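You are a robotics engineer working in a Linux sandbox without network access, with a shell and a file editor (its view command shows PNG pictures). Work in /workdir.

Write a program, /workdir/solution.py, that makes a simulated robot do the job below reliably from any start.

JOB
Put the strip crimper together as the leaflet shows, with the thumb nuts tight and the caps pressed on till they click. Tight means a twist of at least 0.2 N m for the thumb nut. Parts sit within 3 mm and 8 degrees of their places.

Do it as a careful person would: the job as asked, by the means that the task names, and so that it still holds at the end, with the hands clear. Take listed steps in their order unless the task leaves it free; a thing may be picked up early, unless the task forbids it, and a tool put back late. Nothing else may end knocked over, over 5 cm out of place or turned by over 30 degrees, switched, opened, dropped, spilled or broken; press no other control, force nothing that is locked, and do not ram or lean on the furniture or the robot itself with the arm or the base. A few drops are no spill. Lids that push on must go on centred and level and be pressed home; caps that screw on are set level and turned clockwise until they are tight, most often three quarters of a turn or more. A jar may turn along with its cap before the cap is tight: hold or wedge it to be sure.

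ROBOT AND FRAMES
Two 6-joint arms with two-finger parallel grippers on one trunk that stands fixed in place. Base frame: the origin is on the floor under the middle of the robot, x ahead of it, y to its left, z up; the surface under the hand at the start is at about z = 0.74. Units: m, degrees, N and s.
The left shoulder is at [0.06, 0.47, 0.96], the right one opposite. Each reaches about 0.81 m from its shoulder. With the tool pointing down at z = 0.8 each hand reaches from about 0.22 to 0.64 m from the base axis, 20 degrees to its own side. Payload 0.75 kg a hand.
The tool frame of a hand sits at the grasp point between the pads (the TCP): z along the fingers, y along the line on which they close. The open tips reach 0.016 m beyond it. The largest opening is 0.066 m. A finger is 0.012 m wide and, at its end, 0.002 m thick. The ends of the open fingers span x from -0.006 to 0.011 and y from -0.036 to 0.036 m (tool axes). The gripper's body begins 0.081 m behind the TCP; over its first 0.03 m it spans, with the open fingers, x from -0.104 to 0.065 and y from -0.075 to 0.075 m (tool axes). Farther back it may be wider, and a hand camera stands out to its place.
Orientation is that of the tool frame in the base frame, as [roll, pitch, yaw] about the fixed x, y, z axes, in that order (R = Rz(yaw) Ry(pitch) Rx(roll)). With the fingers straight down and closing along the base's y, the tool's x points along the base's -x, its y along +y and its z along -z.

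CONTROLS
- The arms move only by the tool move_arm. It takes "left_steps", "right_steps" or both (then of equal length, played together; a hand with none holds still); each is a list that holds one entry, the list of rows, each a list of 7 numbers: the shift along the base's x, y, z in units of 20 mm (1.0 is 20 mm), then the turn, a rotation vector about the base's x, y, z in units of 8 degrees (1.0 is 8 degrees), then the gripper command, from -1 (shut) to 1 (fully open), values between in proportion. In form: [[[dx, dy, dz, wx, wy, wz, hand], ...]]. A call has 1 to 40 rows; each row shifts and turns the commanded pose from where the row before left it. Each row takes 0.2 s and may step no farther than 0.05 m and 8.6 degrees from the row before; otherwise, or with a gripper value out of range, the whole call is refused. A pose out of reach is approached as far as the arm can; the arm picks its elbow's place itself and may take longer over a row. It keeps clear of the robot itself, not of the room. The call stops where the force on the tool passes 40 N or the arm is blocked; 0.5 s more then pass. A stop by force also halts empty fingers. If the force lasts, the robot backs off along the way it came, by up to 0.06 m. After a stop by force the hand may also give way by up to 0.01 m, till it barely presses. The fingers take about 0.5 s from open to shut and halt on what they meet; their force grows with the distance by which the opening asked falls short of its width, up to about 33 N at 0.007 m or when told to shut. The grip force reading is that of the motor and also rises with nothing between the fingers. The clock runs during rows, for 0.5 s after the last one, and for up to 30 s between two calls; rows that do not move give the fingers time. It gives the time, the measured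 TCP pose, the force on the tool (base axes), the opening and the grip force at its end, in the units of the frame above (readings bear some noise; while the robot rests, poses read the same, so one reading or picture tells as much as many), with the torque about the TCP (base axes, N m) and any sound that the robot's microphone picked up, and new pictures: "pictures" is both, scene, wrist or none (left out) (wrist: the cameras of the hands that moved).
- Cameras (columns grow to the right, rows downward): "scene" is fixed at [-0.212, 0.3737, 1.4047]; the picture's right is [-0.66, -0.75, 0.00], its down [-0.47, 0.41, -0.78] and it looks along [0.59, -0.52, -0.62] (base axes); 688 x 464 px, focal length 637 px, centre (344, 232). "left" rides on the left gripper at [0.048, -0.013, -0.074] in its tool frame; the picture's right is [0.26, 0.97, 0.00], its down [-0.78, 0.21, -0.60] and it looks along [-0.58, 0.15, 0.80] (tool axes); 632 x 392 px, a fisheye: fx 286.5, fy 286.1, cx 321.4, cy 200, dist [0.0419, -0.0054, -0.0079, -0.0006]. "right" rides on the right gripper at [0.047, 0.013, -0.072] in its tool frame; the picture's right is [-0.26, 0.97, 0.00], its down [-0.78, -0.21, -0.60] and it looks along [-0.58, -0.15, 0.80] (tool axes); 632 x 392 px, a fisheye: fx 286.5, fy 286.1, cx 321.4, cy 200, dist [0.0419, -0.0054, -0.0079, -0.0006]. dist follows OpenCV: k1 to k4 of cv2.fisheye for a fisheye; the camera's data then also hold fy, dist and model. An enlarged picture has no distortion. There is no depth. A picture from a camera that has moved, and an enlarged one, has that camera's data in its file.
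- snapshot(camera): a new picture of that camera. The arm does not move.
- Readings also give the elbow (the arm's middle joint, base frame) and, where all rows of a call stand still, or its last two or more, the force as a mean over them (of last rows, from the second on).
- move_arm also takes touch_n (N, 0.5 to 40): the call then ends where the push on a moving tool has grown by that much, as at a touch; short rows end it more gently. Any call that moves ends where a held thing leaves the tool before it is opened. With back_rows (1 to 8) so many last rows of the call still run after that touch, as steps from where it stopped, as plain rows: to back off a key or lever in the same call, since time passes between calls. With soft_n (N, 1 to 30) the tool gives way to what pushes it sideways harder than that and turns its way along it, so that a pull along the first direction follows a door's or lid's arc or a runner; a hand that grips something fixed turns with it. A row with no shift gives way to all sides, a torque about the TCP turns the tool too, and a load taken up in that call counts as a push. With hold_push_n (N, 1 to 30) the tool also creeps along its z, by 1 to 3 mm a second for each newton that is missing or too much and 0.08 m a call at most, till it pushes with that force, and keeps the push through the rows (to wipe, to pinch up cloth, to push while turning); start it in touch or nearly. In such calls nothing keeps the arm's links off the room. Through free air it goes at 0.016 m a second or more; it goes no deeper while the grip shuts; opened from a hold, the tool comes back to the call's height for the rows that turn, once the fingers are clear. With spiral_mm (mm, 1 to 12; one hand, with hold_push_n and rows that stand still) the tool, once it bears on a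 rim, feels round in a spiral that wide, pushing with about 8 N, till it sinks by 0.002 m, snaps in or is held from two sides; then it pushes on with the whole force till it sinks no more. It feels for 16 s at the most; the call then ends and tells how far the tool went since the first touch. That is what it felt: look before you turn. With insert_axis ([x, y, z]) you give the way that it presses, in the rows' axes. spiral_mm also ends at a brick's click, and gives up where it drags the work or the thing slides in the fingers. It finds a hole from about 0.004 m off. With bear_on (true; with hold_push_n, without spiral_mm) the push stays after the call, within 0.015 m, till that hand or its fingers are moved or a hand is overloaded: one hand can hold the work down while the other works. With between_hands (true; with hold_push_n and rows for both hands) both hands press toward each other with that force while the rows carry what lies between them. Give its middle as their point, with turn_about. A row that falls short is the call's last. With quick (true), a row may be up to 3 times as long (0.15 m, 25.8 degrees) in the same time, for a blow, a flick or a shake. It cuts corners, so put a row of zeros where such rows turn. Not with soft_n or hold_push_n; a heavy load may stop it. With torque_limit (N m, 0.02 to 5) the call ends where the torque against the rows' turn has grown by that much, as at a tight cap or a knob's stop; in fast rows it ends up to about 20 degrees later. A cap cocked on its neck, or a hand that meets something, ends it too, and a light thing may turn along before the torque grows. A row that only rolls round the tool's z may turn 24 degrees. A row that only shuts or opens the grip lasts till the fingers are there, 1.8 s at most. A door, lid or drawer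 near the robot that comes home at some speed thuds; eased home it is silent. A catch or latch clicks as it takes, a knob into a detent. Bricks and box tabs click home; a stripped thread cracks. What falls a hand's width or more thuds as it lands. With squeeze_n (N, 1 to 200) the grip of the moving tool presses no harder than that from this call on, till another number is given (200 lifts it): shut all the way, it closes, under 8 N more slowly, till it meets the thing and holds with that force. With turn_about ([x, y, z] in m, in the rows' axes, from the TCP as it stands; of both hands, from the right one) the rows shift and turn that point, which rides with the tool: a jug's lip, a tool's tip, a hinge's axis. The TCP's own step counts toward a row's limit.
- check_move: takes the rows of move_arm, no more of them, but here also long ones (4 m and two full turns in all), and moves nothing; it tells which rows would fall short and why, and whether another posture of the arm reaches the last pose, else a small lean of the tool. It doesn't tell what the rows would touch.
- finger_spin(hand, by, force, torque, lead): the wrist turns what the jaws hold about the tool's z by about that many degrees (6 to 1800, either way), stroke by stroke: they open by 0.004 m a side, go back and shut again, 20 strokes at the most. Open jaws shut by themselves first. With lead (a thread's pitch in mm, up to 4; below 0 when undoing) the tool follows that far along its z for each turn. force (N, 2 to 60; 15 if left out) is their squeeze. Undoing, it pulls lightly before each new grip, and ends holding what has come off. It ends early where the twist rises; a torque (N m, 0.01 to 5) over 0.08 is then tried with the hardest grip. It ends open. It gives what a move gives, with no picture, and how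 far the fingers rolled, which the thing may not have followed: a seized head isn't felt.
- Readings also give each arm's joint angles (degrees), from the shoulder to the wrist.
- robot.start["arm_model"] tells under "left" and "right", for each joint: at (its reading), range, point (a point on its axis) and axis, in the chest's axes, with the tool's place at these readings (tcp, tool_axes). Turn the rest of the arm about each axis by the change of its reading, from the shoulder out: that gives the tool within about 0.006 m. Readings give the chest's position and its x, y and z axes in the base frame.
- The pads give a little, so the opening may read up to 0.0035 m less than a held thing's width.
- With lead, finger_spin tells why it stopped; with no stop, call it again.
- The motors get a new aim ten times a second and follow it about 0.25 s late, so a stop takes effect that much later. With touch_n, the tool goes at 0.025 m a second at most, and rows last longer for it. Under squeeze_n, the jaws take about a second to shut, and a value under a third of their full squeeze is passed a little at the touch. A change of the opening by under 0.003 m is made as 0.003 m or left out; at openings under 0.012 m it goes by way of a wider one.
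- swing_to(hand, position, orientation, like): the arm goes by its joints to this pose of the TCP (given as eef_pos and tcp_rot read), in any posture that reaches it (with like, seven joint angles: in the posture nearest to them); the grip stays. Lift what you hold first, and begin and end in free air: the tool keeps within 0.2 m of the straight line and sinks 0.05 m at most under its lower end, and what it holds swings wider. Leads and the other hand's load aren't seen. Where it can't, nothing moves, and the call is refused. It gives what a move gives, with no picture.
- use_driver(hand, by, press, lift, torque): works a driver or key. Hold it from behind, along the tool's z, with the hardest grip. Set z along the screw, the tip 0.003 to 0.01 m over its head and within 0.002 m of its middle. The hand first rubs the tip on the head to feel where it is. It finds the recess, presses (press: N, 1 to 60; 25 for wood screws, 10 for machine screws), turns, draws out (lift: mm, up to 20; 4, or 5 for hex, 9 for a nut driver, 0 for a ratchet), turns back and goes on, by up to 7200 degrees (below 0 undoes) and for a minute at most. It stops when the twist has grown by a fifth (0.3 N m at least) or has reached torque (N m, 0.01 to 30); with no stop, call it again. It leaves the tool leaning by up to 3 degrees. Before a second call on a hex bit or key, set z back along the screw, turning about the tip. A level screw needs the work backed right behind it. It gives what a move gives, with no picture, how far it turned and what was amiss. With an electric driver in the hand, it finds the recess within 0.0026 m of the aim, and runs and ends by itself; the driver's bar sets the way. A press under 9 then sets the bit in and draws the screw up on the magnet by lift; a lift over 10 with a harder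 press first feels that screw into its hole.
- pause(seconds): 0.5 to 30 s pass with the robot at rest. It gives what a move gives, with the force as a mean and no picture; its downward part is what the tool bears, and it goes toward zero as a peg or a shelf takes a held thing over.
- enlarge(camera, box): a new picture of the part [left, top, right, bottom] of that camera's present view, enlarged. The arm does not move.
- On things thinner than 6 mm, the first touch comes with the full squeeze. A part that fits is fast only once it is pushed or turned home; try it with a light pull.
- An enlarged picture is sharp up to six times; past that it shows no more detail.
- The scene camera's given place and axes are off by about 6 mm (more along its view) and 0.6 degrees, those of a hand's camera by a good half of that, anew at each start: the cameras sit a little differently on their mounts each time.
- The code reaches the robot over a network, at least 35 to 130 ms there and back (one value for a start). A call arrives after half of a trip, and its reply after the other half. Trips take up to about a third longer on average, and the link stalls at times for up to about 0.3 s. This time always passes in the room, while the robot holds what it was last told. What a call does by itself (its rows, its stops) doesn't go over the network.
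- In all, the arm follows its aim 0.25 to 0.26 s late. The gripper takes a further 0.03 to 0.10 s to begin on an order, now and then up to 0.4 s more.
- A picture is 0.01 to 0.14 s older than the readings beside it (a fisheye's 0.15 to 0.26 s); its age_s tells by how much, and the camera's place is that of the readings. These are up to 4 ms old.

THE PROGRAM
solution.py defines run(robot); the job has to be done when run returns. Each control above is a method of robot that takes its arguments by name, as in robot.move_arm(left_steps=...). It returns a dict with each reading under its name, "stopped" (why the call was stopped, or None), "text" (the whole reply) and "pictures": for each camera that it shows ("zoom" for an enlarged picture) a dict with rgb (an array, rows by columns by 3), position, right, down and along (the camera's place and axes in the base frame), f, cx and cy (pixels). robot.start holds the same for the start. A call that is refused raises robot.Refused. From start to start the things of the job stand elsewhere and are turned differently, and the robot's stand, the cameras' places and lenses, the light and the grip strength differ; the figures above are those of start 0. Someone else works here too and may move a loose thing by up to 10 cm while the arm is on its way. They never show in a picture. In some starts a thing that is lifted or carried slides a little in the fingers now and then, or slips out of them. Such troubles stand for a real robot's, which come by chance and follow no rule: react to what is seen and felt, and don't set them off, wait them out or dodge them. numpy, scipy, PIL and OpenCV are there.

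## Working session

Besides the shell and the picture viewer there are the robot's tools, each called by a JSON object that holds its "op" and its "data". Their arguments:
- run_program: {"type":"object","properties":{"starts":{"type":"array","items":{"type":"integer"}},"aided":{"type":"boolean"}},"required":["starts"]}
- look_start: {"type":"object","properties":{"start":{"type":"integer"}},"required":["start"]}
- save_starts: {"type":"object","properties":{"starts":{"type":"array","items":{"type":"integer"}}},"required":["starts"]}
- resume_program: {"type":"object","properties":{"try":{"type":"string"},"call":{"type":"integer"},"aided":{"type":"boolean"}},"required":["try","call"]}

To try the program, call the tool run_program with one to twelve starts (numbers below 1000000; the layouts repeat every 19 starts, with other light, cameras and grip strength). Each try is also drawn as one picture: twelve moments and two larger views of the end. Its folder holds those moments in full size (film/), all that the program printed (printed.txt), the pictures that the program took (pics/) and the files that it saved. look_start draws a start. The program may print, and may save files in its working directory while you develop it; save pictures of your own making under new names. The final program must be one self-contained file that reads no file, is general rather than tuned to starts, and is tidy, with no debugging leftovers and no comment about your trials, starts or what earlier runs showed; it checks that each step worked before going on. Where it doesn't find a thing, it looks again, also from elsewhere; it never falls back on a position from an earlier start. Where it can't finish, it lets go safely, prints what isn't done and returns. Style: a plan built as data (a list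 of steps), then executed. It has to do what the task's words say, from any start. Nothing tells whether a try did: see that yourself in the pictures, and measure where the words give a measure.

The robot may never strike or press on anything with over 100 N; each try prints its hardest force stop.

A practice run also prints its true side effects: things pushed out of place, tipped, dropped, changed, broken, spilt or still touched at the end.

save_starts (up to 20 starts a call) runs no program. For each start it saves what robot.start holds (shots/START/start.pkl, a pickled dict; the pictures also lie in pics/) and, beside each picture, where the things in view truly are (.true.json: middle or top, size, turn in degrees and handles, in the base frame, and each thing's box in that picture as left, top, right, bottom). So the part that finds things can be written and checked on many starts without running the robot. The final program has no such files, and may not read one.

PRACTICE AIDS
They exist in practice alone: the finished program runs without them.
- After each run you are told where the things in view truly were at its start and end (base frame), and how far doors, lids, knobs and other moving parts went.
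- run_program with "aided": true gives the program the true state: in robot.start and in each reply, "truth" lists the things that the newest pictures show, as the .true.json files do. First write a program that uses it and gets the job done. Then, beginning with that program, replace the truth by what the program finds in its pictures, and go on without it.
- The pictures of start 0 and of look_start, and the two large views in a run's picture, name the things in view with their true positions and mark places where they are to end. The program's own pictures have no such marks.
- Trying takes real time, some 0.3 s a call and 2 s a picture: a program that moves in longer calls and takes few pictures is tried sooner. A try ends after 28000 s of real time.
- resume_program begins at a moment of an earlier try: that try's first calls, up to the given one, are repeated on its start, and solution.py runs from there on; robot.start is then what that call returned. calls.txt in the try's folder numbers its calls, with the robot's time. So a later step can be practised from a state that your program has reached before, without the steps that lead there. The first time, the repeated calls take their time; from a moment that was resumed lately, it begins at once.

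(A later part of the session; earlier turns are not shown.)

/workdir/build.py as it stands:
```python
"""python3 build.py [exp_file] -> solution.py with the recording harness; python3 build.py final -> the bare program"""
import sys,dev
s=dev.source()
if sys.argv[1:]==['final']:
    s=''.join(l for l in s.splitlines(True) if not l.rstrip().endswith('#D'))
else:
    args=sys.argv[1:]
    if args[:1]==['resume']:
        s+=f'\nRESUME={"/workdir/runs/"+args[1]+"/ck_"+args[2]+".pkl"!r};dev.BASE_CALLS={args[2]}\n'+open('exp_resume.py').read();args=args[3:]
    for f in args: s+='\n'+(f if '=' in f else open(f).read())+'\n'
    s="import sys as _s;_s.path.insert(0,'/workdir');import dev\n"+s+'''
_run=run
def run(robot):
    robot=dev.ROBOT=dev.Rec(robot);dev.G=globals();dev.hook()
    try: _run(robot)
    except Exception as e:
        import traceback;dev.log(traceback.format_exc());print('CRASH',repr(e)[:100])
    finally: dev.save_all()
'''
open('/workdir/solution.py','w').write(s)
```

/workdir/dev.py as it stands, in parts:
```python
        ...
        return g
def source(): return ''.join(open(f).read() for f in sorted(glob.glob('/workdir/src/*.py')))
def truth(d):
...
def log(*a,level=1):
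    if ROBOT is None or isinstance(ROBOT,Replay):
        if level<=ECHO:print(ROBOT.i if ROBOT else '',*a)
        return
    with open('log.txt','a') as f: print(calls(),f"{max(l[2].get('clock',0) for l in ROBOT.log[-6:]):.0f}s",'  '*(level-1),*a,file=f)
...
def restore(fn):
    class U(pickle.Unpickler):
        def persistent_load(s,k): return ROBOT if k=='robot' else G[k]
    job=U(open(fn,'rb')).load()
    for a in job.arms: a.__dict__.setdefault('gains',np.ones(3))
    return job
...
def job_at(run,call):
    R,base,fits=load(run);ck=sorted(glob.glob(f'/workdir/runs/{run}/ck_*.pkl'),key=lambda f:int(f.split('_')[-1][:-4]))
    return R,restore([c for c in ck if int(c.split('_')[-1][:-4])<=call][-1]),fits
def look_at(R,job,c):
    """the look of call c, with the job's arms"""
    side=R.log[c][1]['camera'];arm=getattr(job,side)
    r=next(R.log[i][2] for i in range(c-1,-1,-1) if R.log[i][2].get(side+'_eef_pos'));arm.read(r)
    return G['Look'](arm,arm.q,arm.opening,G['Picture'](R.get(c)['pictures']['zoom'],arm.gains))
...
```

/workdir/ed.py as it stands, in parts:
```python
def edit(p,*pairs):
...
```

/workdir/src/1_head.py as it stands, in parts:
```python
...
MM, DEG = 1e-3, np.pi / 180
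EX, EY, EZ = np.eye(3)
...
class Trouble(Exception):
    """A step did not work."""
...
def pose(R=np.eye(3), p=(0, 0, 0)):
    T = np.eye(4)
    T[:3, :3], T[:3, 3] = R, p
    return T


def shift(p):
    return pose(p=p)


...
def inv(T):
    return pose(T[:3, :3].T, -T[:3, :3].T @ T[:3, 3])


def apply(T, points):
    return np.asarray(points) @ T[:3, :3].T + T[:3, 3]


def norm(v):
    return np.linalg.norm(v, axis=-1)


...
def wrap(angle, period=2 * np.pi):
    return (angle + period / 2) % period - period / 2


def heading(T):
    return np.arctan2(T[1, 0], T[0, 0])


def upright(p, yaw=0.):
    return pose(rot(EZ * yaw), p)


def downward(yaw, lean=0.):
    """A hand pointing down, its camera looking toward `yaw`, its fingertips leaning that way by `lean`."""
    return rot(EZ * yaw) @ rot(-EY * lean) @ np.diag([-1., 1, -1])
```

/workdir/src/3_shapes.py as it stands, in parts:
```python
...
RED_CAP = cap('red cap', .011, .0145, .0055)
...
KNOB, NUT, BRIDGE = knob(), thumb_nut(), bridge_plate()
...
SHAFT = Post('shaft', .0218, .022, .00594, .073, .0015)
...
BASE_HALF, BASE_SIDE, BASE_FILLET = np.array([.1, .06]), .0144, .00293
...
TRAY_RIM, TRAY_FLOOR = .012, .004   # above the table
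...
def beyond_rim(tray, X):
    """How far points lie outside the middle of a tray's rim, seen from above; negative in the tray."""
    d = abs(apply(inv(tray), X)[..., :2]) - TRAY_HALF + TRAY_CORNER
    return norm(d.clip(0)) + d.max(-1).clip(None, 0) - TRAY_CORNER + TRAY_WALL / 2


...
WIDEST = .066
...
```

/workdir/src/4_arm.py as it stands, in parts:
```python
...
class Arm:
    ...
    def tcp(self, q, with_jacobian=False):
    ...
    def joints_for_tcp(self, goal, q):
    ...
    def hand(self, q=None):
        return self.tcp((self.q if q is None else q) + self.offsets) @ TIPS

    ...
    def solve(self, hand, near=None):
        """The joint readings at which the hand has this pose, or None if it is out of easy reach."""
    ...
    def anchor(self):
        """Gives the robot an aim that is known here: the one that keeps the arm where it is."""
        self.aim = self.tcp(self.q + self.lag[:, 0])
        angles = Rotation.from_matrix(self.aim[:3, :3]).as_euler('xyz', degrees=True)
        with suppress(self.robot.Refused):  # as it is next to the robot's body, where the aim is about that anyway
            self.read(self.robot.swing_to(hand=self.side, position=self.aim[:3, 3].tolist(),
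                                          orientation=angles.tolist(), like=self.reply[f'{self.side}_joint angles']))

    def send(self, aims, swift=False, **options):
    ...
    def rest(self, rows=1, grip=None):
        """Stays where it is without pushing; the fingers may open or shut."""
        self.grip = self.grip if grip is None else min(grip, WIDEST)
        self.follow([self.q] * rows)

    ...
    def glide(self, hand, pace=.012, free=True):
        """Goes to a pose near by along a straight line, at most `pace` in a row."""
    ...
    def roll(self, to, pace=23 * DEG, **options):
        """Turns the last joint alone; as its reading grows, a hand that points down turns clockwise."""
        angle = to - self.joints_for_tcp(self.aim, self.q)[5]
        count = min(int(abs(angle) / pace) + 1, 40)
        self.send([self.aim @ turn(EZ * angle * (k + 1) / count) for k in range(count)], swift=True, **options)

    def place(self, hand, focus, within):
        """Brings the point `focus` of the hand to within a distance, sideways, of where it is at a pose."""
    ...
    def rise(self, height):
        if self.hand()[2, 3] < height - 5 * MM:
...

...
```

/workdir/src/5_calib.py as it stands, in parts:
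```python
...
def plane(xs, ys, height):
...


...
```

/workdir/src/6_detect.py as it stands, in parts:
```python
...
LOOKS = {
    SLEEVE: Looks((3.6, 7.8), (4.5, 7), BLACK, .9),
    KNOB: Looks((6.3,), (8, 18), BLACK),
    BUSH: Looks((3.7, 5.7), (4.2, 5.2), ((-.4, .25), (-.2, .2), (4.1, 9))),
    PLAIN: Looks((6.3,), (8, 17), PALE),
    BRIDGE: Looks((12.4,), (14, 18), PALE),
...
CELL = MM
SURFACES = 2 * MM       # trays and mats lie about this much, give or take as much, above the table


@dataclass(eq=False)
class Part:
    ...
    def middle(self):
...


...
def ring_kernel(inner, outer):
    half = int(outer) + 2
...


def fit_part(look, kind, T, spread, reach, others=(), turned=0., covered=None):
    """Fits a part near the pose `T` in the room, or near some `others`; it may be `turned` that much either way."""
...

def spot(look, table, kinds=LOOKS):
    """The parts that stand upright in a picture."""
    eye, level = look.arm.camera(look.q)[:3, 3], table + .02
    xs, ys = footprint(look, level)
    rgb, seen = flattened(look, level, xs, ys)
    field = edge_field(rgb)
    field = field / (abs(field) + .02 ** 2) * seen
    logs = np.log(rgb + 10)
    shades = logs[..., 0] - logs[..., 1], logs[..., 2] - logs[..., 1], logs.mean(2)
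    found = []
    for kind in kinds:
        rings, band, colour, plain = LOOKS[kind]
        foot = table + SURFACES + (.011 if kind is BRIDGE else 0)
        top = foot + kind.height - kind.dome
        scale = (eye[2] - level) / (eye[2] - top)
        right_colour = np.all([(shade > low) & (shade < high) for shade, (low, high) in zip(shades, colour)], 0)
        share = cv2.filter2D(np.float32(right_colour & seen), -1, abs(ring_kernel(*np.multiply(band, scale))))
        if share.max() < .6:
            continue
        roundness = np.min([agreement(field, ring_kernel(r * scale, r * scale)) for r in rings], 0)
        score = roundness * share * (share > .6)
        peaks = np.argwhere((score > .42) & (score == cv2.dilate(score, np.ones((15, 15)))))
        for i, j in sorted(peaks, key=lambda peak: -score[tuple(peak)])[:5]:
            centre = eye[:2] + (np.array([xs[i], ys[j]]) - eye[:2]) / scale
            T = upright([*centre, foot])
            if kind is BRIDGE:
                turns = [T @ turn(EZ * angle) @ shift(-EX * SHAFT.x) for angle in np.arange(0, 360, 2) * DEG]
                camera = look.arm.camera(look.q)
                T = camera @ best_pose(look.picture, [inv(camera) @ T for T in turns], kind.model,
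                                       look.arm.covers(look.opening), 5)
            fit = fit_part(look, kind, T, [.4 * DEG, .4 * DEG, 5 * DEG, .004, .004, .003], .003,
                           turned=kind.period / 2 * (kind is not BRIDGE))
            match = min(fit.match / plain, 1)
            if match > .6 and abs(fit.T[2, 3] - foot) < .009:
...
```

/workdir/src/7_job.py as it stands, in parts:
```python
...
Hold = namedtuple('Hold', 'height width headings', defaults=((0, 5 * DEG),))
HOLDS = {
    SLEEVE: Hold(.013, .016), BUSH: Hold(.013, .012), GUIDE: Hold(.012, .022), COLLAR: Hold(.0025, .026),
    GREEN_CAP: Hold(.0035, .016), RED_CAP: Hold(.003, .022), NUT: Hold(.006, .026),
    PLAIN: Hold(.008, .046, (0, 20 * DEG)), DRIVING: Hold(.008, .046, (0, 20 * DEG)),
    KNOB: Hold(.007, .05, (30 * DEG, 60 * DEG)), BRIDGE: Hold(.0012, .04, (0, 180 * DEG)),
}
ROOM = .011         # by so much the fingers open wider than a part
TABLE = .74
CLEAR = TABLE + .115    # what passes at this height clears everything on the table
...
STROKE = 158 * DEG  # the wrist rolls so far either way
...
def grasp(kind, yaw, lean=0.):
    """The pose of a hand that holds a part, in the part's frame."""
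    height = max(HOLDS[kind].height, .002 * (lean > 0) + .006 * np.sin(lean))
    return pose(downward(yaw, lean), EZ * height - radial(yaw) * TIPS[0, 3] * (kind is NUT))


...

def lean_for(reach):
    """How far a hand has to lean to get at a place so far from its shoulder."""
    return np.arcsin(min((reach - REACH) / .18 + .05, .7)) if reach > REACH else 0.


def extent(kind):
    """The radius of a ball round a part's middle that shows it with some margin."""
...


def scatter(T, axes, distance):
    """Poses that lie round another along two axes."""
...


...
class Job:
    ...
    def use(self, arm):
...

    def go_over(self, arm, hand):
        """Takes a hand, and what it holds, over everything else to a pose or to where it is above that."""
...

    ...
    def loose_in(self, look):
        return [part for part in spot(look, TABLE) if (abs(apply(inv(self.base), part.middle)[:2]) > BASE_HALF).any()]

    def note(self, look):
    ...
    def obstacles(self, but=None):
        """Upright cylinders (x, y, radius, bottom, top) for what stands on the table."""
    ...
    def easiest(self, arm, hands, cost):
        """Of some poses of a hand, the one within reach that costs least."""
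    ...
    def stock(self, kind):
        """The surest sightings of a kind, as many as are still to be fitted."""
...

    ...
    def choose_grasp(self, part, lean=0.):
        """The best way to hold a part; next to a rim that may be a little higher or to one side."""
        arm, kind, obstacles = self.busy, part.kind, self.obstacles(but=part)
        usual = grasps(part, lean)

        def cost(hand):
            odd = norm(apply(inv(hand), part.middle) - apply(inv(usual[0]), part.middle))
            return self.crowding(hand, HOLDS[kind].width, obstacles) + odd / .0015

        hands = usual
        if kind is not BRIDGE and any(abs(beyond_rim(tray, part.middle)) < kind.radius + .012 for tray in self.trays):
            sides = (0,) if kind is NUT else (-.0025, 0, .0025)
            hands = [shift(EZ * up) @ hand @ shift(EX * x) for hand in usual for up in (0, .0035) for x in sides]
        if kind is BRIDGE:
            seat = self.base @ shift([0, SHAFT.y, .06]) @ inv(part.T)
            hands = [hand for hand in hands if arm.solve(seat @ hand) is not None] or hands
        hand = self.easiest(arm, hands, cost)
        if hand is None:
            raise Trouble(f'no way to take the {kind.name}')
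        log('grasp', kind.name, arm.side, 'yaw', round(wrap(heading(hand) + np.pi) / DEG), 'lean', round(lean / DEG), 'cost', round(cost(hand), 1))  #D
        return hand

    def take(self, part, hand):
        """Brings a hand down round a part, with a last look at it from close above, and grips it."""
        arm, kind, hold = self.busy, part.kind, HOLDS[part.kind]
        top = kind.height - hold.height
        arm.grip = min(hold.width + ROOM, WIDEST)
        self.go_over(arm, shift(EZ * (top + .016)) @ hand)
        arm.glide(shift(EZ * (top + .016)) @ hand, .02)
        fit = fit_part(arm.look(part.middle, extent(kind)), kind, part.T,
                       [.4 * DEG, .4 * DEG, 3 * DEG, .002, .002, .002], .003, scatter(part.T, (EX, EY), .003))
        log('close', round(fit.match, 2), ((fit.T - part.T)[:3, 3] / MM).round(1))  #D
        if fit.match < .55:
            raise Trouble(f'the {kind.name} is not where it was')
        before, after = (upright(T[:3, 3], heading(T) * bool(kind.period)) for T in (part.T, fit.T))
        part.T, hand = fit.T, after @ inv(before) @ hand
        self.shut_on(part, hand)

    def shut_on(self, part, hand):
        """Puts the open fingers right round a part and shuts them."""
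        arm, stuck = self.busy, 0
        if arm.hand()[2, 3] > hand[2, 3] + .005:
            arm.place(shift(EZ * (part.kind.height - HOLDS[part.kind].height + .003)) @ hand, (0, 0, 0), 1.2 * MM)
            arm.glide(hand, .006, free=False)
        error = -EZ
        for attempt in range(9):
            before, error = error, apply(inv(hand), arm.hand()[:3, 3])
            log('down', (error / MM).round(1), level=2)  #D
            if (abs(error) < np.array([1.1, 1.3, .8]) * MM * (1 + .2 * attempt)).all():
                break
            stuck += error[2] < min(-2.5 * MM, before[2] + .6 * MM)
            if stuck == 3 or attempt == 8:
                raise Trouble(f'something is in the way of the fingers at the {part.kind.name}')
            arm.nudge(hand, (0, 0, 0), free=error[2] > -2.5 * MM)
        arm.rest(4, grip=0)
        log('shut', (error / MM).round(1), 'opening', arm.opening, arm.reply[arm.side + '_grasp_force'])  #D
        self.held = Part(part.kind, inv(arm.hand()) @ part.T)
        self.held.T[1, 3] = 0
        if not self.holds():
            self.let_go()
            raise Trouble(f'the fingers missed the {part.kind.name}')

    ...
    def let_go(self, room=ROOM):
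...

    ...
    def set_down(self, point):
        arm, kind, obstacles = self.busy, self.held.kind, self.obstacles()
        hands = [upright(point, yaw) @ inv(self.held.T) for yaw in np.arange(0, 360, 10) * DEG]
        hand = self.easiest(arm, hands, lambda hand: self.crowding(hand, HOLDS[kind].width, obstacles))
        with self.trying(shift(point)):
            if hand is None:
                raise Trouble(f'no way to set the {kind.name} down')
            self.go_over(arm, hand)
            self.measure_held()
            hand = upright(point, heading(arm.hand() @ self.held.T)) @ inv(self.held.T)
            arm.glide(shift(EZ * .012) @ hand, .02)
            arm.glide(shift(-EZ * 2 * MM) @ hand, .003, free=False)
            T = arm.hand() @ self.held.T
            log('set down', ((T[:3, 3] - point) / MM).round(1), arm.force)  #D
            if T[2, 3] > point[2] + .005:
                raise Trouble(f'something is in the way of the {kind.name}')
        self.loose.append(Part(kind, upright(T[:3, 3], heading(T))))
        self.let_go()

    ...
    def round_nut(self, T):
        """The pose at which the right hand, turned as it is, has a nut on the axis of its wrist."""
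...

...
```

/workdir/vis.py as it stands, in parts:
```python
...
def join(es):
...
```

```bash
cd /workdir
cat exp_resume.py exp_screw.py; cat > tmp/e1.py <<'E'
import sys;sys.path.insert(0,'/workdir')
from ed import edit
edit('/workdir/src/6_detect.py',
('''SURFACES = 2 * MM       # trays and mats lie about this much, give or take as much, above the table
''','''SURFACES = 2 * MM       # trays and mats lie about this much, give or take as much, above the table
RESTS = .013            # the height of the blocks that the bridge plate comes on
'''),
('''def spot(look, table, kinds=LOOKS):
    """The parts that stand upright in a picture."""
''','''def spot(look, table, expected=()):
    """The parts that stand upright in a picture; those that are `expected` also if glare washes their colour out."""
'''),
('''    for kind in kinds:
        rings, band, colour, plain = LOOKS[kind]
        foot = table + SURFACES + (.011 if kind is BRIDGE else 0)
''','''    for kind, foot in *((kind, table + SURFACES) for kind in LOOKS), (BRIDGE, table + RESTS):
        rings, band, colour, plain = LOOKS[kind]
'''),
('''        right_colour = np.all([(shade > low) & (shade < high) for shade, (low, high) in zip(shades, colour)], 0)
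        share = cv2.filter2D(np.float32(right_colour & seen), -1, abs(ring_kernel(*np.multiply(band, scale))))
''','''        centres = eye[:2] + (plane(xs, ys, 0)[..., :2] - eye[:2]) / scale
        right_colour = np.all([(shade > low) & (shade < high) for shade, (low, high) in zip(shades, colour)], 0)
        share = cv2.filter2D(np.float32(right_colour & seen), -1, abs(ring_kernel(*np.multiply(band, scale))))
        for part in expected:
            if part.kind is kind:
                share = np.maximum(share, .85 * (norm(centres - part.middle[:2]) < .018))
'''),
('''            centre = eye[:2] + (np.array([xs[i], ys[j]]) - eye[:2]) / scale
            T = upright([*centre, foot])
''','''            T = upright([*centres[i, j], foot])
'''))
edit('/workdir/src/7_job.py',
('''        return [part for part in spot(look, TABLE) if (abs(apply(inv(self.base), part.middle)[:2]) > BASE_HALF).any()]
''','''        seen = spot(look, TABLE, [part for kind in LOOKS for part in self.stock(kind)])
        return [part for part in seen if (abs(apply(inv(self.base), part.middle)[:2]) > BASE_HALF).any()]
'''),
('''GREEN_CAP: Hold(.0035, .016), RED_CAP: Hold(.003, .022), NUT: Hold(.006, .026),''',
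 '''GREEN_CAP: Hold(.0035, .016), RED_CAP: Hold(.003, .022), NUT: Hold(.002, .026),'''),
('BRIDGE: Hold(.0012, .04,','BRIDGE: Hold(-.005, .04,'),
('''    height = max(HOLDS[kind].height, .002 * (lean > 0) + .006 * np.sin(lean))
''','''    height = max(HOLDS[kind].height, .002 + .006 * np.sin(lean)) if lean else HOLDS[kind].height
'''),
(('''        hands = usual
        if kind is not BRIDGE and any''','''        hand = self.easiest(arm, hands, cost)
        if hand is None:
            raise Trouble(f'no way to take'''),'''        hands = usual
        if kind is BRIDGE:
            up = max(part.T[2, 3] + 1.2 * MM - usual[0][2, 3], 0) * (part.T[2, 3] < TABLE + (TRAY_FLOOR + RESTS) / 2)
            hands = [shift(EZ * up) @ hand for hand in usual]
            seat = self.base @ shift([0, SHAFT.y, .06]) @ inv(part.T)
            hands = [hand for hand in hands if arm.solve(seat @ hand) is not None] or hands
        elif any(abs(beyond_rim(tray, part.middle)) < kind.radius + .012 for tray in self.trays):
            ups = np.arange(0, min(kind.height - kind.dome - HOLDS[kind].height - .0015, .008), .0035)
            sides = (0,) if kind is NUT else (-.0025, 0, .0025)
            hands = [shift(EZ * up) @ hand @ shift(EX * x) for hand in usual for up in ups for x in sides]
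'''),
('''        arm, kind, hold = self.busy, part.kind, HOLDS[part.kind]
        top = kind.height - hold.height
        arm.grip = min(hold.width + ROOM, WIDEST)
        self.go_over(arm, shift(EZ * (top + .016)) @ hand)
        arm.glide(shift(EZ * (top + .016)) @ hand, .02)
''','''        arm, kind = self.busy, part.kind
        arm.grip = min(HOLDS[kind].width + ROOM, WIDEST)
        self.go_over(arm, above(part, hand, .016))
        arm.glide(above(part, hand, .016), .02)
'''),
('''            arm.place(shift(EZ * (part.kind.height - HOLDS[part.kind].height + .003)) @ hand, (0, 0, 0), 1.2 * MM)
''','''            arm.place(above(part, hand, .003), (0, 0, 0), 1.2 * MM)
'''),
('''def lean_for(reach):''','''def above(part, hand, gap):
    """The pose straight above that of a hand at which its fingertips clear a part's top by a gap."""
    return shift(EZ * (part.T[2, 3] + part.kind.height + gap - hand[2, 3])) @ hand


def lean_for(reach):'''),
('''        arm, kind, obstacles = self.busy, self.held.kind, self.obstacles()
        hands = [upright(point, yaw)''','''        arm, kind, obstacles = self.busy, self.held.kind, self.obstacles()
        point = point + EZ * max(-self.held.T[2, 3], 0)     # where the fingertips reach lower than the part
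        hands = [upright(point, yaw)'''),
)
E
python3 tmp/e1.py && python3 lint.py; python3 - <<'E'
import sys;sys.path.insert(0,'/workdir')
import dev,numpy as np,time
for run,c in [('024_start246',704),('024_start246',706),('024_start246',975),('024_start338',711),('024_start338',713),('024_start326',513)]:
    R,job,fits=dev.job_at(run,c);G=dev.G
    if R.log[c][0]!='enlarge': c=next(i for i in range(c,0,-1) if R.log[i][0]=='enlarge')
    look=dev.look_at(R,job,c);t=time.time()
    print(run,c,[(p.kind.name,p.T[:3,3].round(3).tolist(),round(float(p.match),2)) for p in job.loose_in(look)],round(time.time()-t,1))
E
```

```text
UPTO=17
def run(robot):
    job=dev.restore(RESUME)
    for i in range(len(job.fitted),UPTO):
        checkpoint(job,i);job.carry_out(PLAN[i])
    checkpoint(job,'end')
def st(arm,tag,job,step):
    lag=(arm.joints_for_tcp(arm.aim,arm.q)[5]-arm.q[5])/DEG
    log(tag,'q5',round(arm.q[5]/DEG,1),'lag',round(lag,2),'M',arm.reply['right_moment'],'F',arm.force,'foot',(job.foot(step)/MM).round(1),'op',arm.opening,arm.reply['right_grasp_force'],arm.reply.get('heard'))
def nutfit(self,step,T):
    arm=self.right
    fit=fit_part(arm.look(apply(T,EZ*.007),extent(NUT)),NUT,T,[2*DEG,2*DEG,5*DEG,.002,.002,.002],.002,scatter(T,(EX,EY),.002),turned=5*DEG)
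    log('nut',round(fit.match,2),((apply(inv(self.base),fit.T[:3,3])-[step.post.x,step.post.y,0])/MM).round(2),'tilt',(fit.T[:2,2]/DEG).round(1))
    return fit.T
def screw(self,step,yaw):
    arm=self.right
    arm.glide(self.hand_at(step,.046,yaw),.005,free=False);st(arm,'down',self,step)
    arm.push(self.hand_at(step,self.foot(step)[2],yaw),4);st(arm,'push',self,step)
    self.measure_held()
    T=arm.hand()@self.held.T
    for stroke in range(14):
        low=apply(inv(self.base),T[:3,3])[2]<.0428
        stopped=False
        try: arm.roll(160*DEG,(8 if low else 23)*DEG,torque_limit=.15)
        except Trouble as t:
            stopped=True;log('stop',t)
        st(arm,'rolled',self,step)
        if stopped:
            arm.anchor();st(arm,'anchored',self,step)
            for k in range(16):
                to=arm.joints_for_tcp(arm.aim,arm.q)[5]+(1 if k else 1.5)*DEG
                if to>172*DEG: break
                arm.roll(to);st(arm,'tighten',self,step)
                if abs(arm.twist)>.4: break
            stopped=abs(arm.twist)>.4
        T=arm.hand()@self.held.T
        arm.rest();arm.rest(3,grip=.034);st(arm,'open',self,step)
        if stopped:
            nutfit(self,step,T);break
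        arm.roll(-160*DEG);st(arm,'back',self,step)
        T=nutfit(self,step,upright(T[:3,3],heading(T)))
        hand=upright(T[:3,3])@grasp(NUT,heading(arm.hand())+np.pi)
        arm.place(hand,(-TIPS[0,3],0,0),.6*MM)
        arm.rest(4,grip=0)
        self.held.T=inv(arm.hand())@T;self.held.T[1,3]=0;st(arm,'shut',self,step)
        if stroke<1:
            arm.push(arm.hand(),3)
    self.held=None
    arm.rise(CLEAR);self.find_base()
    self.go_over(arm, arm.view(apply(self.base, [step.post.x, step.post.y, step.seat]), .2, lean=-12 * DEG))
Job.screw=screw
def carry_out(self,step): self.attempt(step)
Job.carry_out=carry_out
024_start246 704 [('thumb nut', [0.451, 0.052, 0.742], 0.94), ('thumb nut', [0.506, 0.086, 0.742], 0.9)] 0.3
024_start246 706 [('thumb nut', [0.452, 0.052, 0.741], 0.99), ('thumb nut', [0.506, 0.086, 0.743], 0.89)] 0.5
024_start246 975 [] 0.2
024_start338 711 [('thumb nut', [0.526, 0.025, 0.743], 0.87)] 0.3
024_start338 713 [('thumb nut', [0.526, 0.024, 0.742], 0.85)] 0.6
024_start326 513 [('red cap', [0.464, -0.629, 0.74], 0.96), ('bridge plate', [0.567, -0.523, 0.756], 0.93), ('knob', [0.479, -0.532, 0.748], 0.91), ('steel bush', [0.737, -0.447, 0.742], 0.5), ('steel bush', [0.728, -0.494, 0.742], 0.45)] 1.6
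```

```bash
cd /workdir && cat > exp_torque.py <<'E'
def lag(arm): return (arm.joints_for_tcp(arm.aim,arm.q)[5]-arm.q[5])/DEG
def regrip(job,T,h,x,q5=-STROKE):
    arm=job.right
    if job.held: job.let_go(ROOM)
    arm.glide(shift(EZ*.012)@job.round_nut(T));arm.roll(q5)
    fit=fit_part(arm.look(apply(T,EZ*.007),extent(NUT)),NUT,T,[2*DEG,2*DEG,5*DEG,.002,.002,.002],.002,scatter(T,(EX,EY),.002),NUT.period/2)
    T=upright(fit.T[:3,3],heading(fit.T));T[2,3]=(T[2,3]+job.base[2,3]+.041)/2
    yaw=heading(arm.hand())+np.pi
    hand=shift(T[:3,3])@pose(downward(yaw),EZ*h)@shift(-EX*x)
    job.shut_on(Part(NUT,T),hand)
    return T,fit.match
def sweep(arm,n=16):
    start=arm.q[5];tw=[];lg=[];p=arm.tcp(arm.q)[:3,3]
    for k in range(n):
        arm.roll(start+(2+1.4*k)*DEG);tw.append(arm.twist);lg.append(lag(arm))
    log('   tw ',' '.join(f'{v:5.2f}' for v in tw),'mean',round(np.mean(tw[2:]),2))
    log('   lag',' '.join(f'{v:5.2f}' for v in lg),'drift',((arm.tcp(arm.q)[:3,3]-p)/MM).round(1),arm.force)
def run(robot):
    job=dev.restore(RESUME);arm=job.right;job.use(arm)
    part=[p for p in job.fitted if p.kind is NUT][-1];T=job.base@part.T;T=upright(T[:3,3],heading(T))
    arm.grip=.037;job.go_over(arm,shift(EZ*.02)@job.round_nut(T))
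    for h,x in CONFIGS:
        try:
            T,m=regrip(job,T,h*MM,x*MM)
            log('CONFIG',h,x,'match',round(m,2),'held',(job.held.T[:3,3]/MM).round(1),'nut yaw',round(heading(T)/DEG,1),'op',arm.opening,arm.reply['right_grasp_force'])
            sweep(arm)
        except Trouble as t:
            log('TROUBLE',t);arm.anchor()
    job.let_go();arm.rise(CLEAR)
E
grep -c . runs/024_start233/calls.txt; sed -n 930,936p runs/024_start233/calls.txt | cut -c1-120; ls runs/024_start233/ck_93*; python3 build.py resume 024_start233 932 "CONFIGS=[(h,x) for x in (-3.4,-1.5,1.) for h in (6,2,4,9,11)]" exp_torque.py
```

```text
1287
930 1182.7 s move_arm
931 1182.8 s enlarge
932 1183.0 s enlarge
933 1185.9 s move_arm
934 1189.1 s move_arm
935 1189.2 s enlarge
936 1190.7 s move_arm
runs/024_start233/ck_932.pkl
```

{"op": "resume_program", "data": {"try": "024_start233", "call": 932}}

```text
start 233: the program ran to its end; ended at 1514 s after 364 calls; force stops 0; side effects: none; picture: runs/025_start233/film.png
truly, at the start (base frame, m): crimper base middle [0.324, -0.247, 0.784], turned -50.0 degrees; steel bush middle [0.455, -0.065, 0.761], turned -90.0 degrees; bronze collar middle [0.305, -0.065, 0.748], turned -90.0 degrees; spacer sleeve middle [0.348, 0.211, 0.757], turned -102.0 degrees; guide roller middle [0.41, 0.195, 0.755], turned 71.0 degrees; bronze collar middle [0.295, -0.441, 0.748], turned -89.0 degrees; spacer sleeve middle [0.296, -0.493, 0.761], turned -89.0 degrees; guide roller middle [0.318, -0.533, 0.759], turned 159.0 degrees; plain fluted roller middle [0.38, -0.055, 0.756], turned -90.0 degrees; driving roller middle [0.362, -0.449, 0.767], turned -89.0 degrees; bridge plate middle [0.451, -0.518, 0.756], turned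 -89.0 degrees; turning knob middle [0.391, -0.715, 0.75], turned -4.0 degrees; guide cap middle [0.388, 0.006, 0.75], turned -29.0 degrees; guide cap middle [0.408, -0.607, 0.75], turned -150.0 degrees; thumb nut middle [0.348, 0.033, 0.751], turned 112.0 degrees; thumb nut middle [0.373, 0.115, 0.751], turned -54.0 degrees
truly, at the end (base frame, m): crimper base middle [0.321, -0.249, 0.784], turned -48.0 degrees; steel bush middle [0.323, -0.218, 0.773], turned -90.0 degrees; bronze collar middle [0.352, -0.25, 0.76], turned 172.0 degrees; spacer sleeve middle [0.39, -0.293, 0.773], turned 170.0 degrees; guide roller middle [0.309, -0.292, 0.771], turned -17.0 degrees; spacer sleeve middle [0.285, -0.176, 0.773], turned 3.0 degrees; guide roller middle [0.277, -0.257, 0.771], turned -50.0 degrees; plain fluted roller middle [0.323, -0.218, 0.777], turned -38.0 degrees; driving roller middle [0.352, -0.25, 0.788], turned -128.0 degrees; bridge plate middle [0.338, -0.234, 0.793], turned -48.0 degrees; turning knob middle [0.391, -0.715, 0.75], turned -4.0 degrees; guide cap middle [0.309, -0.292, 0.793], turned -114.0 degrees; guide cap middle [0.277, -0.257, 0.793], turned 3.0 degrees; thumb nut middle [0.323, -0.218, 0.804], turned 128.0 degrees; thumb nut middle [0.286, -0.176, 0.804], turned -80.0 degrees; thumb nut middle [0.465, 0.075, 0.751], turned 169.0 degrees
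```

```bash
cd /workdir; grep -E "CONFIG|   tw |   lag|TROUBLE|Trace" runs/025_start233/log.txt | cut -d' ' -f3- | cut -c1-170
```

```text
 CONFIG 6 -3.4 match 1 held [-3.2  0.   5.9] nut yaw -48.0 op 0.0247 29.1
    tw   0.20  0.25  0.21  0.19  0.20  0.19  0.17  0.15  0.12  0.11  0.12  0.08  0.19  0.15  0.22  0.27 mean 0.17
    lag  1.91  2.07  1.61  1.47  1.38  1.17  0.97  1.16  0.90  0.65  0.67  0.88  0.96  1.43  1.45  1.74 drift [0.5 0.1 0.3] [-0.8 -2.3 -0.6]
 CONFIG 2 -3.4 match 1 held [-3.2  0.   1.7] nut yaw -49.8 op 0.0247 29.1
    tw   0.24  0.27  0.27  0.23  0.20  0.21  0.14  0.17  0.14  0.14  0.12  0.05  0.14  0.17  0.26  0.24 mean 0.18
    lag  1.90  2.15  1.61  1.81  1.37  1.45  1.27  1.05  0.54  0.61  0.39  0.31  0.64  0.60  1.62  1.69 drift [ 0.4 -0.1  0.4] [ 1.8  1.8 -0.1]
 CONFIG 4 -3.4 match 1 held [-3.6  0.   3.7] nut yaw -51.1 op 0.0247 28.9
    tw   0.21  0.30  0.25  0.27  0.24  0.22  0.22  0.18  0.21  0.13  0.09  0.04  0.07  0.14  0.17  0.25 mean 0.18
    lag  1.76  1.71  1.36  1.65  1.40  1.23  1.16  0.95  1.36  0.74  0.42  0.51  0.72  0.91  0.79  1.63 drift [ 0.8 -0.1  0.3] [-0.6 -1.1  0.3]
 CONFIG 9 -3.4 match 1 held [-2.3  0.   8.7] nut yaw -52.9 op 0.0247 29.0
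    tw   0.18  0.30  0.25  0.34  0.27  0.29  0.25  0.20  0.19  0.14  0.15  0.13  0.14  0.13  0.13  0.19 mean 0.2
    lag  1.96  1.92  1.91  2.18  1.48  1.68  1.32  1.54  1.23  0.83  1.03  0.71  0.61  0.50  0.40  0.60 drift [-0.1  0.3  0.3] [-1.9 -2.1 -0.1]
 CONFIG 11 -3.4 match 1 held [-4.5  0.  11.2] nut yaw -43.8 op 0.0245 29.1
    tw   0.21  0.26  0.27  0.34  0.27  0.30  0.35  0.26  0.16  0.20  0.10  0.14  0.14  0.31  0.23  0.30 mean 0.24
    lag  2.01  1.77  1.87  2.05  2.02  1.93  2.33  1.66  1.09  1.04  0.78  0.81  0.81  1.73  1.63  2.14 drift [3.3 0.  0.3] [ 0.5 -1.3 -1.6]
 CONFIG 6 -1.5 match 1 held [-2.2  0.   6.8] nut yaw -44.9 op 0.0245 29.0
    tw   0.22  0.25  0.36  0.31  0.41  0.34  0.28  0.27  0.35  0.21  0.16  0.15  0.22  0.11  0.08  0.08 mean 0.24
    lag  1.26  1.39  2.33  1.67  2.36  2.10  1.99  1.55  1.85  1.18  1.37  0.82  1.53  0.77  0.68  0.77 drift [0.4 0.4 0.3] [ 2.1  0.9 -0.1]
 CONFIG 2 -1.5 match 1 held [-1.6  0.   1.8] nut yaw -46.7 op 0.0245 28.7
    tw   0.18  0.24  0.34  0.26  0.32  0.40  0.30  0.29  0.29  0.27  0.20  0.18  0.14  0.13  0.09  0.12 mean 0.24
    lag  1.29  1.42  2.01  1.73  1.57  2.25  1.38  1.91  2.09  1.50  1.38  1.24  1.01  0.97  0.85  0.62 drift [-0.3  0.7  0.3] [-2.1 -1.6 -0.3]
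 CONFIG 4 -1.5 match 1 held [-2.1  0.   4.2] nut yaw -47.5 op 0.0245 28.7
    tw   0.21  0.19  0.20  0.27  0.24  0.27  0.30  0.39  0.28  0.23  0.20  0.20  0.18  0.17  0.11  0.07 mean 0.22
    lag  1.50  1.22  1.82  1.70  1.99  2.11  2.20  2.30  1.77  1.45  1.61  1.49  1.37  1.07  1.25  0.93 drift [-0.   0.5  0.3] [-1.1 -2.  -0.1]
 CONFIG 9 -1.5 match 1 held [-2.6  0.   8.1] nut yaw -49.3 op 0.0245 29.4
    tw   0.17  0.19  0.25  0.28  0.30  0.36  0.36  0.47  0.35  0.45  0.32  0.40  0.17  0.14  0.13  0.25 mean 0.3
    lag  1.29  1.36  1.57  1.85  1.90  2.11  2.12  2.48  1.89  2.68  1.88  2.31  1.42  0.97  0.89  1.52 drift [3.1 0.3 0.5] [ 0.3 -0.6 -2.1]
 CONFIG 11 -1.5 match 1 held [-2.3  0.  11.7] nut yaw -49.5 op 0.0245 29.1
    tw   0.12  0.16  0.19  0.26  0.25  0.38  0.32  0.45  0.29  0.52  0.50  0.45  0.37  0.40  0.09  0.21 mean 0.33
    lag  1.10  1.10  1.26  1.25  1.32  2.39  1.74  2.48  2.07  2.95  2.51  2.71  1.88  2.64  0.34  1.26 drift [2.8 0.7 0.4] [ 0.3 -2.6 -4.3]
 CONFIG 6 1.0 match 1 held [1.5 0.  5.9] nut yaw -51.2 op 0.0245 29.2
    tw   0.13  0.21  0.12  0.17  0.23  0.23  0.30  0.29  0.36  0.29  0.29  0.25  0.24  0.30  0.17  0.21 mean 0.25
    lag  0.63  1.27  1.20  1.37  1.31  1.36  2.05  1.61  2.31  1.94  1.67  1.51  0.95  1.56  1.00  1.40 drift [-1.5  1.4  0.2] [-1.4 -0.2 -0.2]
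 CONFIG 2 1.0 match 1 held [1.5 0.  1.7] nut yaw -53.1 op 0.0245 29.5
    tw   0.16  0.23  0.10  0.18  0.19  0.23  0.25  0.29  0.29  0.30  0.30  0.28  0.29  0.27  0.27  0.22 mean 0.25
    lag  0.84  1.09  0.83  1.19  1.10  1.44  1.49  1.55  1.92  1.68  1.74  1.50  1.36  1.11  1.08  1.60 drift [-1.5  1.6  0.6] [-2.9 -0.4  0.6]
 CONFIG 4 1.0 match 1 held [0.4 0.  3.4] nut yaw -53.0 op 0.0245 29.3
    tw   0.17  0.18  0.14  0.20  0.19  0.23  0.26  0.37  0.29  0.30  0.29  0.35  0.26  0.24  0.22  0.19 mean 0.25
    lag  1.40  0.83  0.72  1.09  1.36  1.31  1.31  2.15  1.90  1.87  1.73  2.11  1.69  1.14  1.21  0.99 drift [-1.6  1.1  0.1] [ 0.5  1.5 -0.4]
 CONFIG 9 1.0 match 1 held [2.3 0.  8.2] nut yaw -54.3 op 0.0245 29.0
    tw   0.14  0.17  0.13  0.12  0.15  0.18  0.20  0.25  0.29  0.30  0.30  0.34  0.35  0.32  0.37  0.25 mean 0.25
    lag  0.78  0.91  0.80  0.59  0.96  1.20  1.23  1.61  1.73  1.87  1.68  1.79  1.54  1.58  1.64  1.26 drift [-4.1  1.2  0. ] [-0.4  2.3  0.3]
 CONFIG 11 1.0 match 1 held [ 0.1  0.  11.7] nut yaw -54.6 op 0.0245 29.3
    tw   0.10  0.12  0.13  0.08  0.17  0.10  0.15  0.19  0.20  0.29  0.26  0.15  0.21  0.12  0.11  0.12 mean 0.16
    lag  0.20  0.09  0.09  0.22  0.47  0.52  0.64  0.91  0.84  1.51  1.43  1.37  0.75  0.65  0.33  0.11 drift [-2.   1.1  0.7] [-1.8 -1.8  0.9]
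```

```bash
cd /workdir
cat > exp_torque2.py <<'E'
def run(robot):
    job=dev.restore(RESUME);arm=job.right;job.use(arm)
    part=[p for p in job.fitted if p.kind is NUT][-1];T=job.base@part.T;T=upright(T[:3,3],heading(T))
    arm.grip=.037;job.go_over(arm,shift(EZ*.02)@job.round_nut(T))
    arm.send([arm.aim],squeeze_n=21)
    for h,x,mode in CONFIGS:
        try:
            T,m=regrip(job,T,h*MM,x*MM);arm.rest(3)
            log('CONFIG',h,x,mode,'match',round(m,2),'held',(job.held.T[:3,3]/MM).round(1),'nut yaw',round(heading(T)/DEG,1),'op',arm.opening,arm.reply['right_grasp_force'])
            if mode is None: sweep(arm,19)
            else:
                pace,limit=mode;start=arm.q[5];p=arm.tcp(arm.q)[:3,3];s=None
                try: arm.roll(start+28*DEG,pace*DEG,torque_limit=limit)
                except Trouble as t: s=arm.reply['stopped'][:110]
                log('   tw  turned',round((arm.q[5]-start)/DEG,1),arm.twist,'drift',((arm.tcp(arm.q)[:3,3]-p)/MM).round(1),s)
                if s: arm.anchor()
        except Trouble as t:
            log('TROUBLE',t);arm.anchor()
    job.let_go();arm.rise(CLEAR)
E
python3 build.py resume 024_start233 932 "CONFIGS=[(6,-3.4,None),(6,-2.2,None),(6,-1.2,None),(8,-2.2,None),(8,-1.2,None),(6,-.2,None),(6,-1.6,(1,.22)),(6,-1.6,(1,.27)),(6,-1.6,(4,.27)),(6,-1.6,(4,.33)),(6,-1.6,(14,.33)),(6,-1.6,(14,.4)),(6,-1.6,None)]" exp_torque.py exp_torque2.py
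```

```text
(no output)
```

{"op": "resume_program", "data": {"try": "024_start233", "call": 932}}

```text
start 233: the program ran to its end; ended at 1467 s after 271 calls; force stops 0; side effects: none; picture: runs/026_start233/film.png
truly, at the start (base frame, m): crimper base middle [0.324, -0.247, 0.784], turned -50.0 degrees; steel bush middle [0.455, -0.065, 0.761], turned -90.0 degrees; bronze collar middle [0.305, -0.065, 0.748], turned -90.0 degrees; spacer sleeve middle [0.348, 0.211, 0.757], turned -102.0 degrees; guide roller middle [0.41, 0.195, 0.755], turned 71.0 degrees; bronze collar middle [0.295, -0.441, 0.748], turned -89.0 degrees; spacer sleeve middle [0.296, -0.493, 0.761], turned -89.0 degrees; guide roller middle [0.318, -0.533, 0.759], turned 159.0 degrees; plain fluted roller middle [0.38, -0.055, 0.756], turned -90.0 degrees; driving roller middle [0.362, -0.449, 0.767], turned -89.0 degrees; bridge plate middle [0.451, -0.518, 0.756], turned -89.0 degrees; turning knob middle [0.391, -0.715, 0.75], turned -4.0 degrees; guide cap middle [0.388, 0.006, 0.75], turned -29.0 degrees; guide cap middle [0.408, -0.607, 0.75], turned -150.0 degrees; thumb nut middle [0.348, 0.033, 0.751], turned 112.0 degrees; thumb nut middle [0.373, 0.115, 0.751], turned -54.0 degrees
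truly, at the end (base frame, m): crimper base middle [0.322, -0.249, 0.784], turned -49.0 degrees; guide roller middle [0.309, -0.291, 0.771], turned -17.0 degrees; spacer sleeve middle [0.287, -0.176, 0.773], turned 3.0 degrees; guide roller middle [0.278, -0.256, 0.771], turned -51.0 degrees; plain fluted roller middle [0.324, -0.218, 0.777], turned -39.0 degrees; driving roller middle [0.353, -0.25, 0.788], turned -128.0 degrees; bridge plate middle [0.339, -0.234, 0.793], turned -49.0 degrees; turning knob middle [0.391, -0.715, 0.75], turned -4.0 degrees; guide cap middle [0.309, -0.291, 0.793], turned -115.0 degrees; guide cap middle [0.278, -0.256, 0.793], turned 2.0 degrees; thumb nut middle [0.324, -0.218, 0.804], turned 128.0 degrees; thumb nut middle [0.287, -0.176, 0.804], turned -68.0 degrees; thumb nut middle [0.465, 0.075, 0.751], turned 169.0 degrees; axle cap middle [0.264, -0.673, 0.747], turned -94.0 degrees; teal roller tray middle [0.38, 0.015, 0.746], turned -90.0 degrees; napkin middle [0.556, 0.358, 0.76], its own corners [[0.525, 0.453, 0.741], [0.514, 0.381, 0.748], [0.553, 0.227, 0.741], [0.599, 0.44, 0.741]], 29% lying open
```

```bash
cd /workdir; grep -E "CONFIG|   tw |   lag|TROUBLE|Trace" runs/026_start233/log.txt | cut -d' ' -f3- | cut -c1-190
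```

```text
 CONFIG 6 -3.4 None match 1 held [-3.   0.   6.6] nut yaw -48.0 op 0.025 17.1
    tw   0.15  0.19  0.12  0.15  0.15  0.15  0.14  0.11  0.09  0.16  0.13  0.10  0.15  0.15  0.18  0.20  0.20  0.13  0.11 mean 0.14
    lag  1.41  1.16  1.25  1.45  1.30  1.00  0.87  0.99  0.65  0.94  0.72  1.04  1.06  1.35  1.76  1.55  1.37  1.56  1.19 drift [0.6 0.3 0.5] [ 0.5  2.3 -0.3]
 CONFIG 6 -2.2 None match 1 held [-2.7  0.   6.5] nut yaw -49.1 op 0.025 19.3
    tw   0.14  0.17  0.14  0.09  0.12  0.10  0.07  0.07  0.08  0.08  0.05  0.06  0.10  0.12  0.12  0.19  0.11  0.13  0.11 mean 0.1
    lag  1.26  0.94  1.19  1.16  0.81  0.47  0.65  0.42  0.30  0.39  0.54  0.43  0.71  0.68  0.66  0.84  0.71  0.68  0.69 drift [0.1 0.3 0.5] [-1.  -1.2 -0.4]
 CONFIG 6 -1.2 None match 1 held [-1.   0.   5.5] nut yaw -49.5 op 0.025 19.2
    tw   0.19  0.16  0.17  0.15  0.13  0.16  0.14  0.12  0.11  0.10  0.10  0.11  0.13  0.17  0.16  0.22  0.18  0.19  0.15 mean 0.15
    lag  1.55  1.23  1.41  1.14  1.12  1.17  1.06  0.92  0.36  0.62  0.90  0.77  0.83  1.11  1.38  1.28  1.25  1.32  0.90 drift [-0.6  0.8  0.1] [-1.5 -0.2  0.6]
 CONFIG 8 -2.2 None match 1 held [-3.   0.   7.7] nut yaw -50.0 op 0.025 18.6
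    tw   0.19  0.15  0.13  0.15  0.14  0.15  0.15  0.11  0.09  0.06  0.12  0.12  0.12  0.10  0.14  0.15  0.18  0.13  0.12 mean 0.13
    lag  0.99  1.04  0.77  0.85  0.73  0.69  0.43  0.20  0.48  0.04  0.02  0.28  0.57  0.67  0.76  0.74  0.93  0.73  0.83 drift [-0.3  0.   0.6] [-1.5 -2.  -0.6]
 CONFIG 8 -1.2 None match 1 held [-0.7  0.   7.7] nut yaw -50.1 op 0.025 19.0
    tw   0.18  0.19  0.19  0.14  0.17  0.15  0.14  0.16  0.13  0.08  0.13  0.15  0.12  0.17  0.17  0.22  0.17  0.18  0.23 mean 0.16
    lag  1.19  1.02  0.97  0.54  0.38  0.75  0.42  0.68  0.43 -0.02  0.25  0.31  0.18  0.55  0.63  0.80  0.68  0.97  0.63 drift [-1.5  1.1  0.2] [0.2 0.7 0. ]
 CONFIG 6 -0.2 None match 1 held [-1.9  0.   6.8] nut yaw -51.6 op 0.025 19.4
    tw   0.22  0.17  0.17  0.14  0.13  0.09  0.10  0.12  0.10  0.04  0.05  0.08  0.10  0.15  0.13  0.16  0.18  0.16  0.13 mean 0.12
    lag  0.92  0.57  0.63  0.46  0.06  0.33 -0.17  0.17  0.35  0.10  0.14  0.31  0.01  0.48  0.21  0.47  0.63  0.46  0.84 drift [-0.8  0.9  0.4] [-2.1 -1.6 -0.3]
 CONFIG 6 -1.6 (1, 0.22) match 1 held [-2.  0.  6.] nut yaw -50.9 op 0.025 19.1
    tw  turned 27.4 0.15 drift [-0.1  0.7  0.4] None
 CONFIG 6 -1.6 (1, 0.27) match 1 held [-1.2  0.   5.3] nut yaw -51.7 op 0.025 19.6
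    tw  turned 27.4 0.16 drift [-0.6  0.8  0.3] None
 CONFIG 6 -1.6 (4, 0.27) match 1 held [-1.3  0.   5.8] nut yaw -52.3 op 0.025 18.3
    tw  turned 27.3 0.15 drift [-1.   0.7 -0. ] None
 CONFIG 6 -1.6 (4, 0.33) match 1 held [-1.   0.   5.6] nut yaw -52.2 op 0.0247 18.8
    tw  turned 27.1 0.19 drift [-1.4  1.1 -0.2] None
 CONFIG 6 -1.6 (14, 0.33) match 1 held [-1.6  0.   5.4] nut yaw -51.7 op 0.0247 19.4
    tw  turned 27.0 0.2 drift [-1.6  0.2  0. ] None
 CONFIG 6 -1.6 (14, 0.4) match 1 held [-1.9  0.   5.2] nut yaw -52.6 op 0.025 18.9
    tw  turned 27.0 0.15 drift [-0.9  0.4 -0. ] None
 CONFIG 6 -1.6 None match 1 held [-0.3  0.   5.6] nut yaw -52.6 op 0.0247 19.1
    tw   0.23  0.23  0.18  0.22  0.10  0.13  0.10  0.12  0.15  0.13  0.12  0.15  0.18  0.13  0.14  0.16  0.20  0.20  0.28 mean 0.16
    lag  1.50  1.35  1.42  0.98  0.66  0.71  0.36  0.07  0.65  0.52  0.09  0.36  0.23  0.31  0.39  0.66  0.95  0.51  1.00 drift [-1.4  1.  -0.1] [0.3 1.  0.4]
```

```bash
cd /workdir && cat > exp_torque3.py <<'E'
def run(robot):
    job=dev.restore(RESUME);arm=job.right;job.use(arm)
    part=[p for p in job.fitted if p.kind is NUT][-1];T=job.base@part.T;T=upright(T[:3,3],heading(T))
    arm.grip=.037;job.go_over(arm,shift(EZ*.02)@job.round_nut(T))
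    T,m=regrip(job,T,6*MM,-2*MM,0.)
    state=dict(T=T,total=0.)
    def track(tag):
        T0=state['T']
        fit=fit_part(arm.look(apply(T0,EZ*.007),extent(NUT)),NUT,T0,[DEG,DEG,5*DEG,.001,.001,.001],.001,(),NUT.period/2)
        state['total']-=wrap(heading(fit.T)-heading(T0),NUT.period)/DEG;state['T']=upright(fit.T[:3,3],heading(fit.T))
        log('   tw ',tag,'q5',round(arm.q[5]/DEG,1),'nut',round(state['total'],1),'tw',arm.twist,'lag',round(lag(arm),2),'m',round(fit.match,2),'op',arm.opening)
    track('start');a=arm.q[5]/DEG
    for k in range(22):
        a-=2.5;arm.roll(a*DEG);track('back')
    for k in range(34):
        a+=2.5;arm.roll(a*DEG);track('fwd')
    job.let_go();arm.rise(CLEAR)
E
python3 build.py resume 024_start233 932 exp_torque.py exp_torque3.py
```

```text
(no output)
```

{"op": "resume_program", "data": {"try": "024_start233", "call": 932}}

```text
start 233: the program ran to its end; ended at 1249 s after 124 calls; force stops 0; side effects: none; picture: runs/027_start233/film.png
truly, at the start (base frame, m): crimper base middle [0.324, -0.247, 0.784], turned -50.0 degrees; steel bush middle [0.455, -0.065, 0.761], turned -90.0 degrees; bronze collar middle [0.305, -0.065, 0.748], turned -90.0 degrees; spacer sleeve middle [0.348, 0.211, 0.757], turned -102.0 degrees; guide roller middle [0.41, 0.195, 0.755], turned 71.0 degrees; bronze collar middle [0.295, -0.441, 0.748], turned -89.0 degrees; spacer sleeve middle [0.296, -0.493, 0.761], turned -89.0 degrees; guide roller middle [0.318, -0.533, 0.759], turned 159.0 degrees; plain fluted roller middle [0.38, -0.055, 0.756], turned -90.0 degrees; driving roller middle [0.362, -0.449, 0.767], turned -89.0 degrees; bridge plate middle [0.451, -0.518, 0.756], turned -89.0 degrees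; turning knob middle [0.391, -0.715, 0.75], turned -4.0 degrees; guide cap middle [0.388, 0.006, 0.75], turned -29.0 degrees; guide cap middle [0.408, -0.607, 0.75], turned -150.0 degrees; thumb nut middle [0.348, 0.033, 0.751], turned 112.0 degrees; thumb nut middle [0.373, 0.115, 0.751], turned -54.0 degrees
truly, at the end (base frame, m): crimper base middle [0.322, -0.249, 0.784], turned -49.0 degrees; guide roller middle [0.309, -0.291, 0.771], turned -17.0 degrees; spacer sleeve middle [0.287, -0.175, 0.773], turned 3.0 degrees; guide roller middle [0.278, -0.256, 0.771], turned -51.0 degrees; plain fluted roller middle [0.324, -0.218, 0.777], turned -39.0 degrees; driving roller middle [0.353, -0.25, 0.788], turned -128.0 degrees; bridge plate middle [0.339, -0.234, 0.793], turned -49.0 degrees; turning knob middle [0.391, -0.715, 0.75], turned -4.0 degrees; guide cap middle [0.309, -0.291, 0.793], turned -115.0 degrees; guide cap middle [0.278, -0.256, 0.793], turned 2.0 degrees; thumb nut middle [0.324, -0.218, 0.804], turned 128.0 degrees; thumb nut middle [0.287, -0.175, 0.804], turned -63.0 degrees; thumb nut middle [0.465, 0.075, 0.751], turned 169.0 degrees; axle cap middle [0.264, -0.673, 0.747], turned -94.0 degrees; teal roller tray middle [0.38, 0.015, 0.746], turned -90.0 degrees; napkin middle [0.556, 0.358, 0.76], its own corners [[0.525, 0.453, 0.741], [0.514, 0.381, 0.748], [0.553, 0.227, 0.741], [0.599, 0.44, 0.741]], 29% lying open
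```

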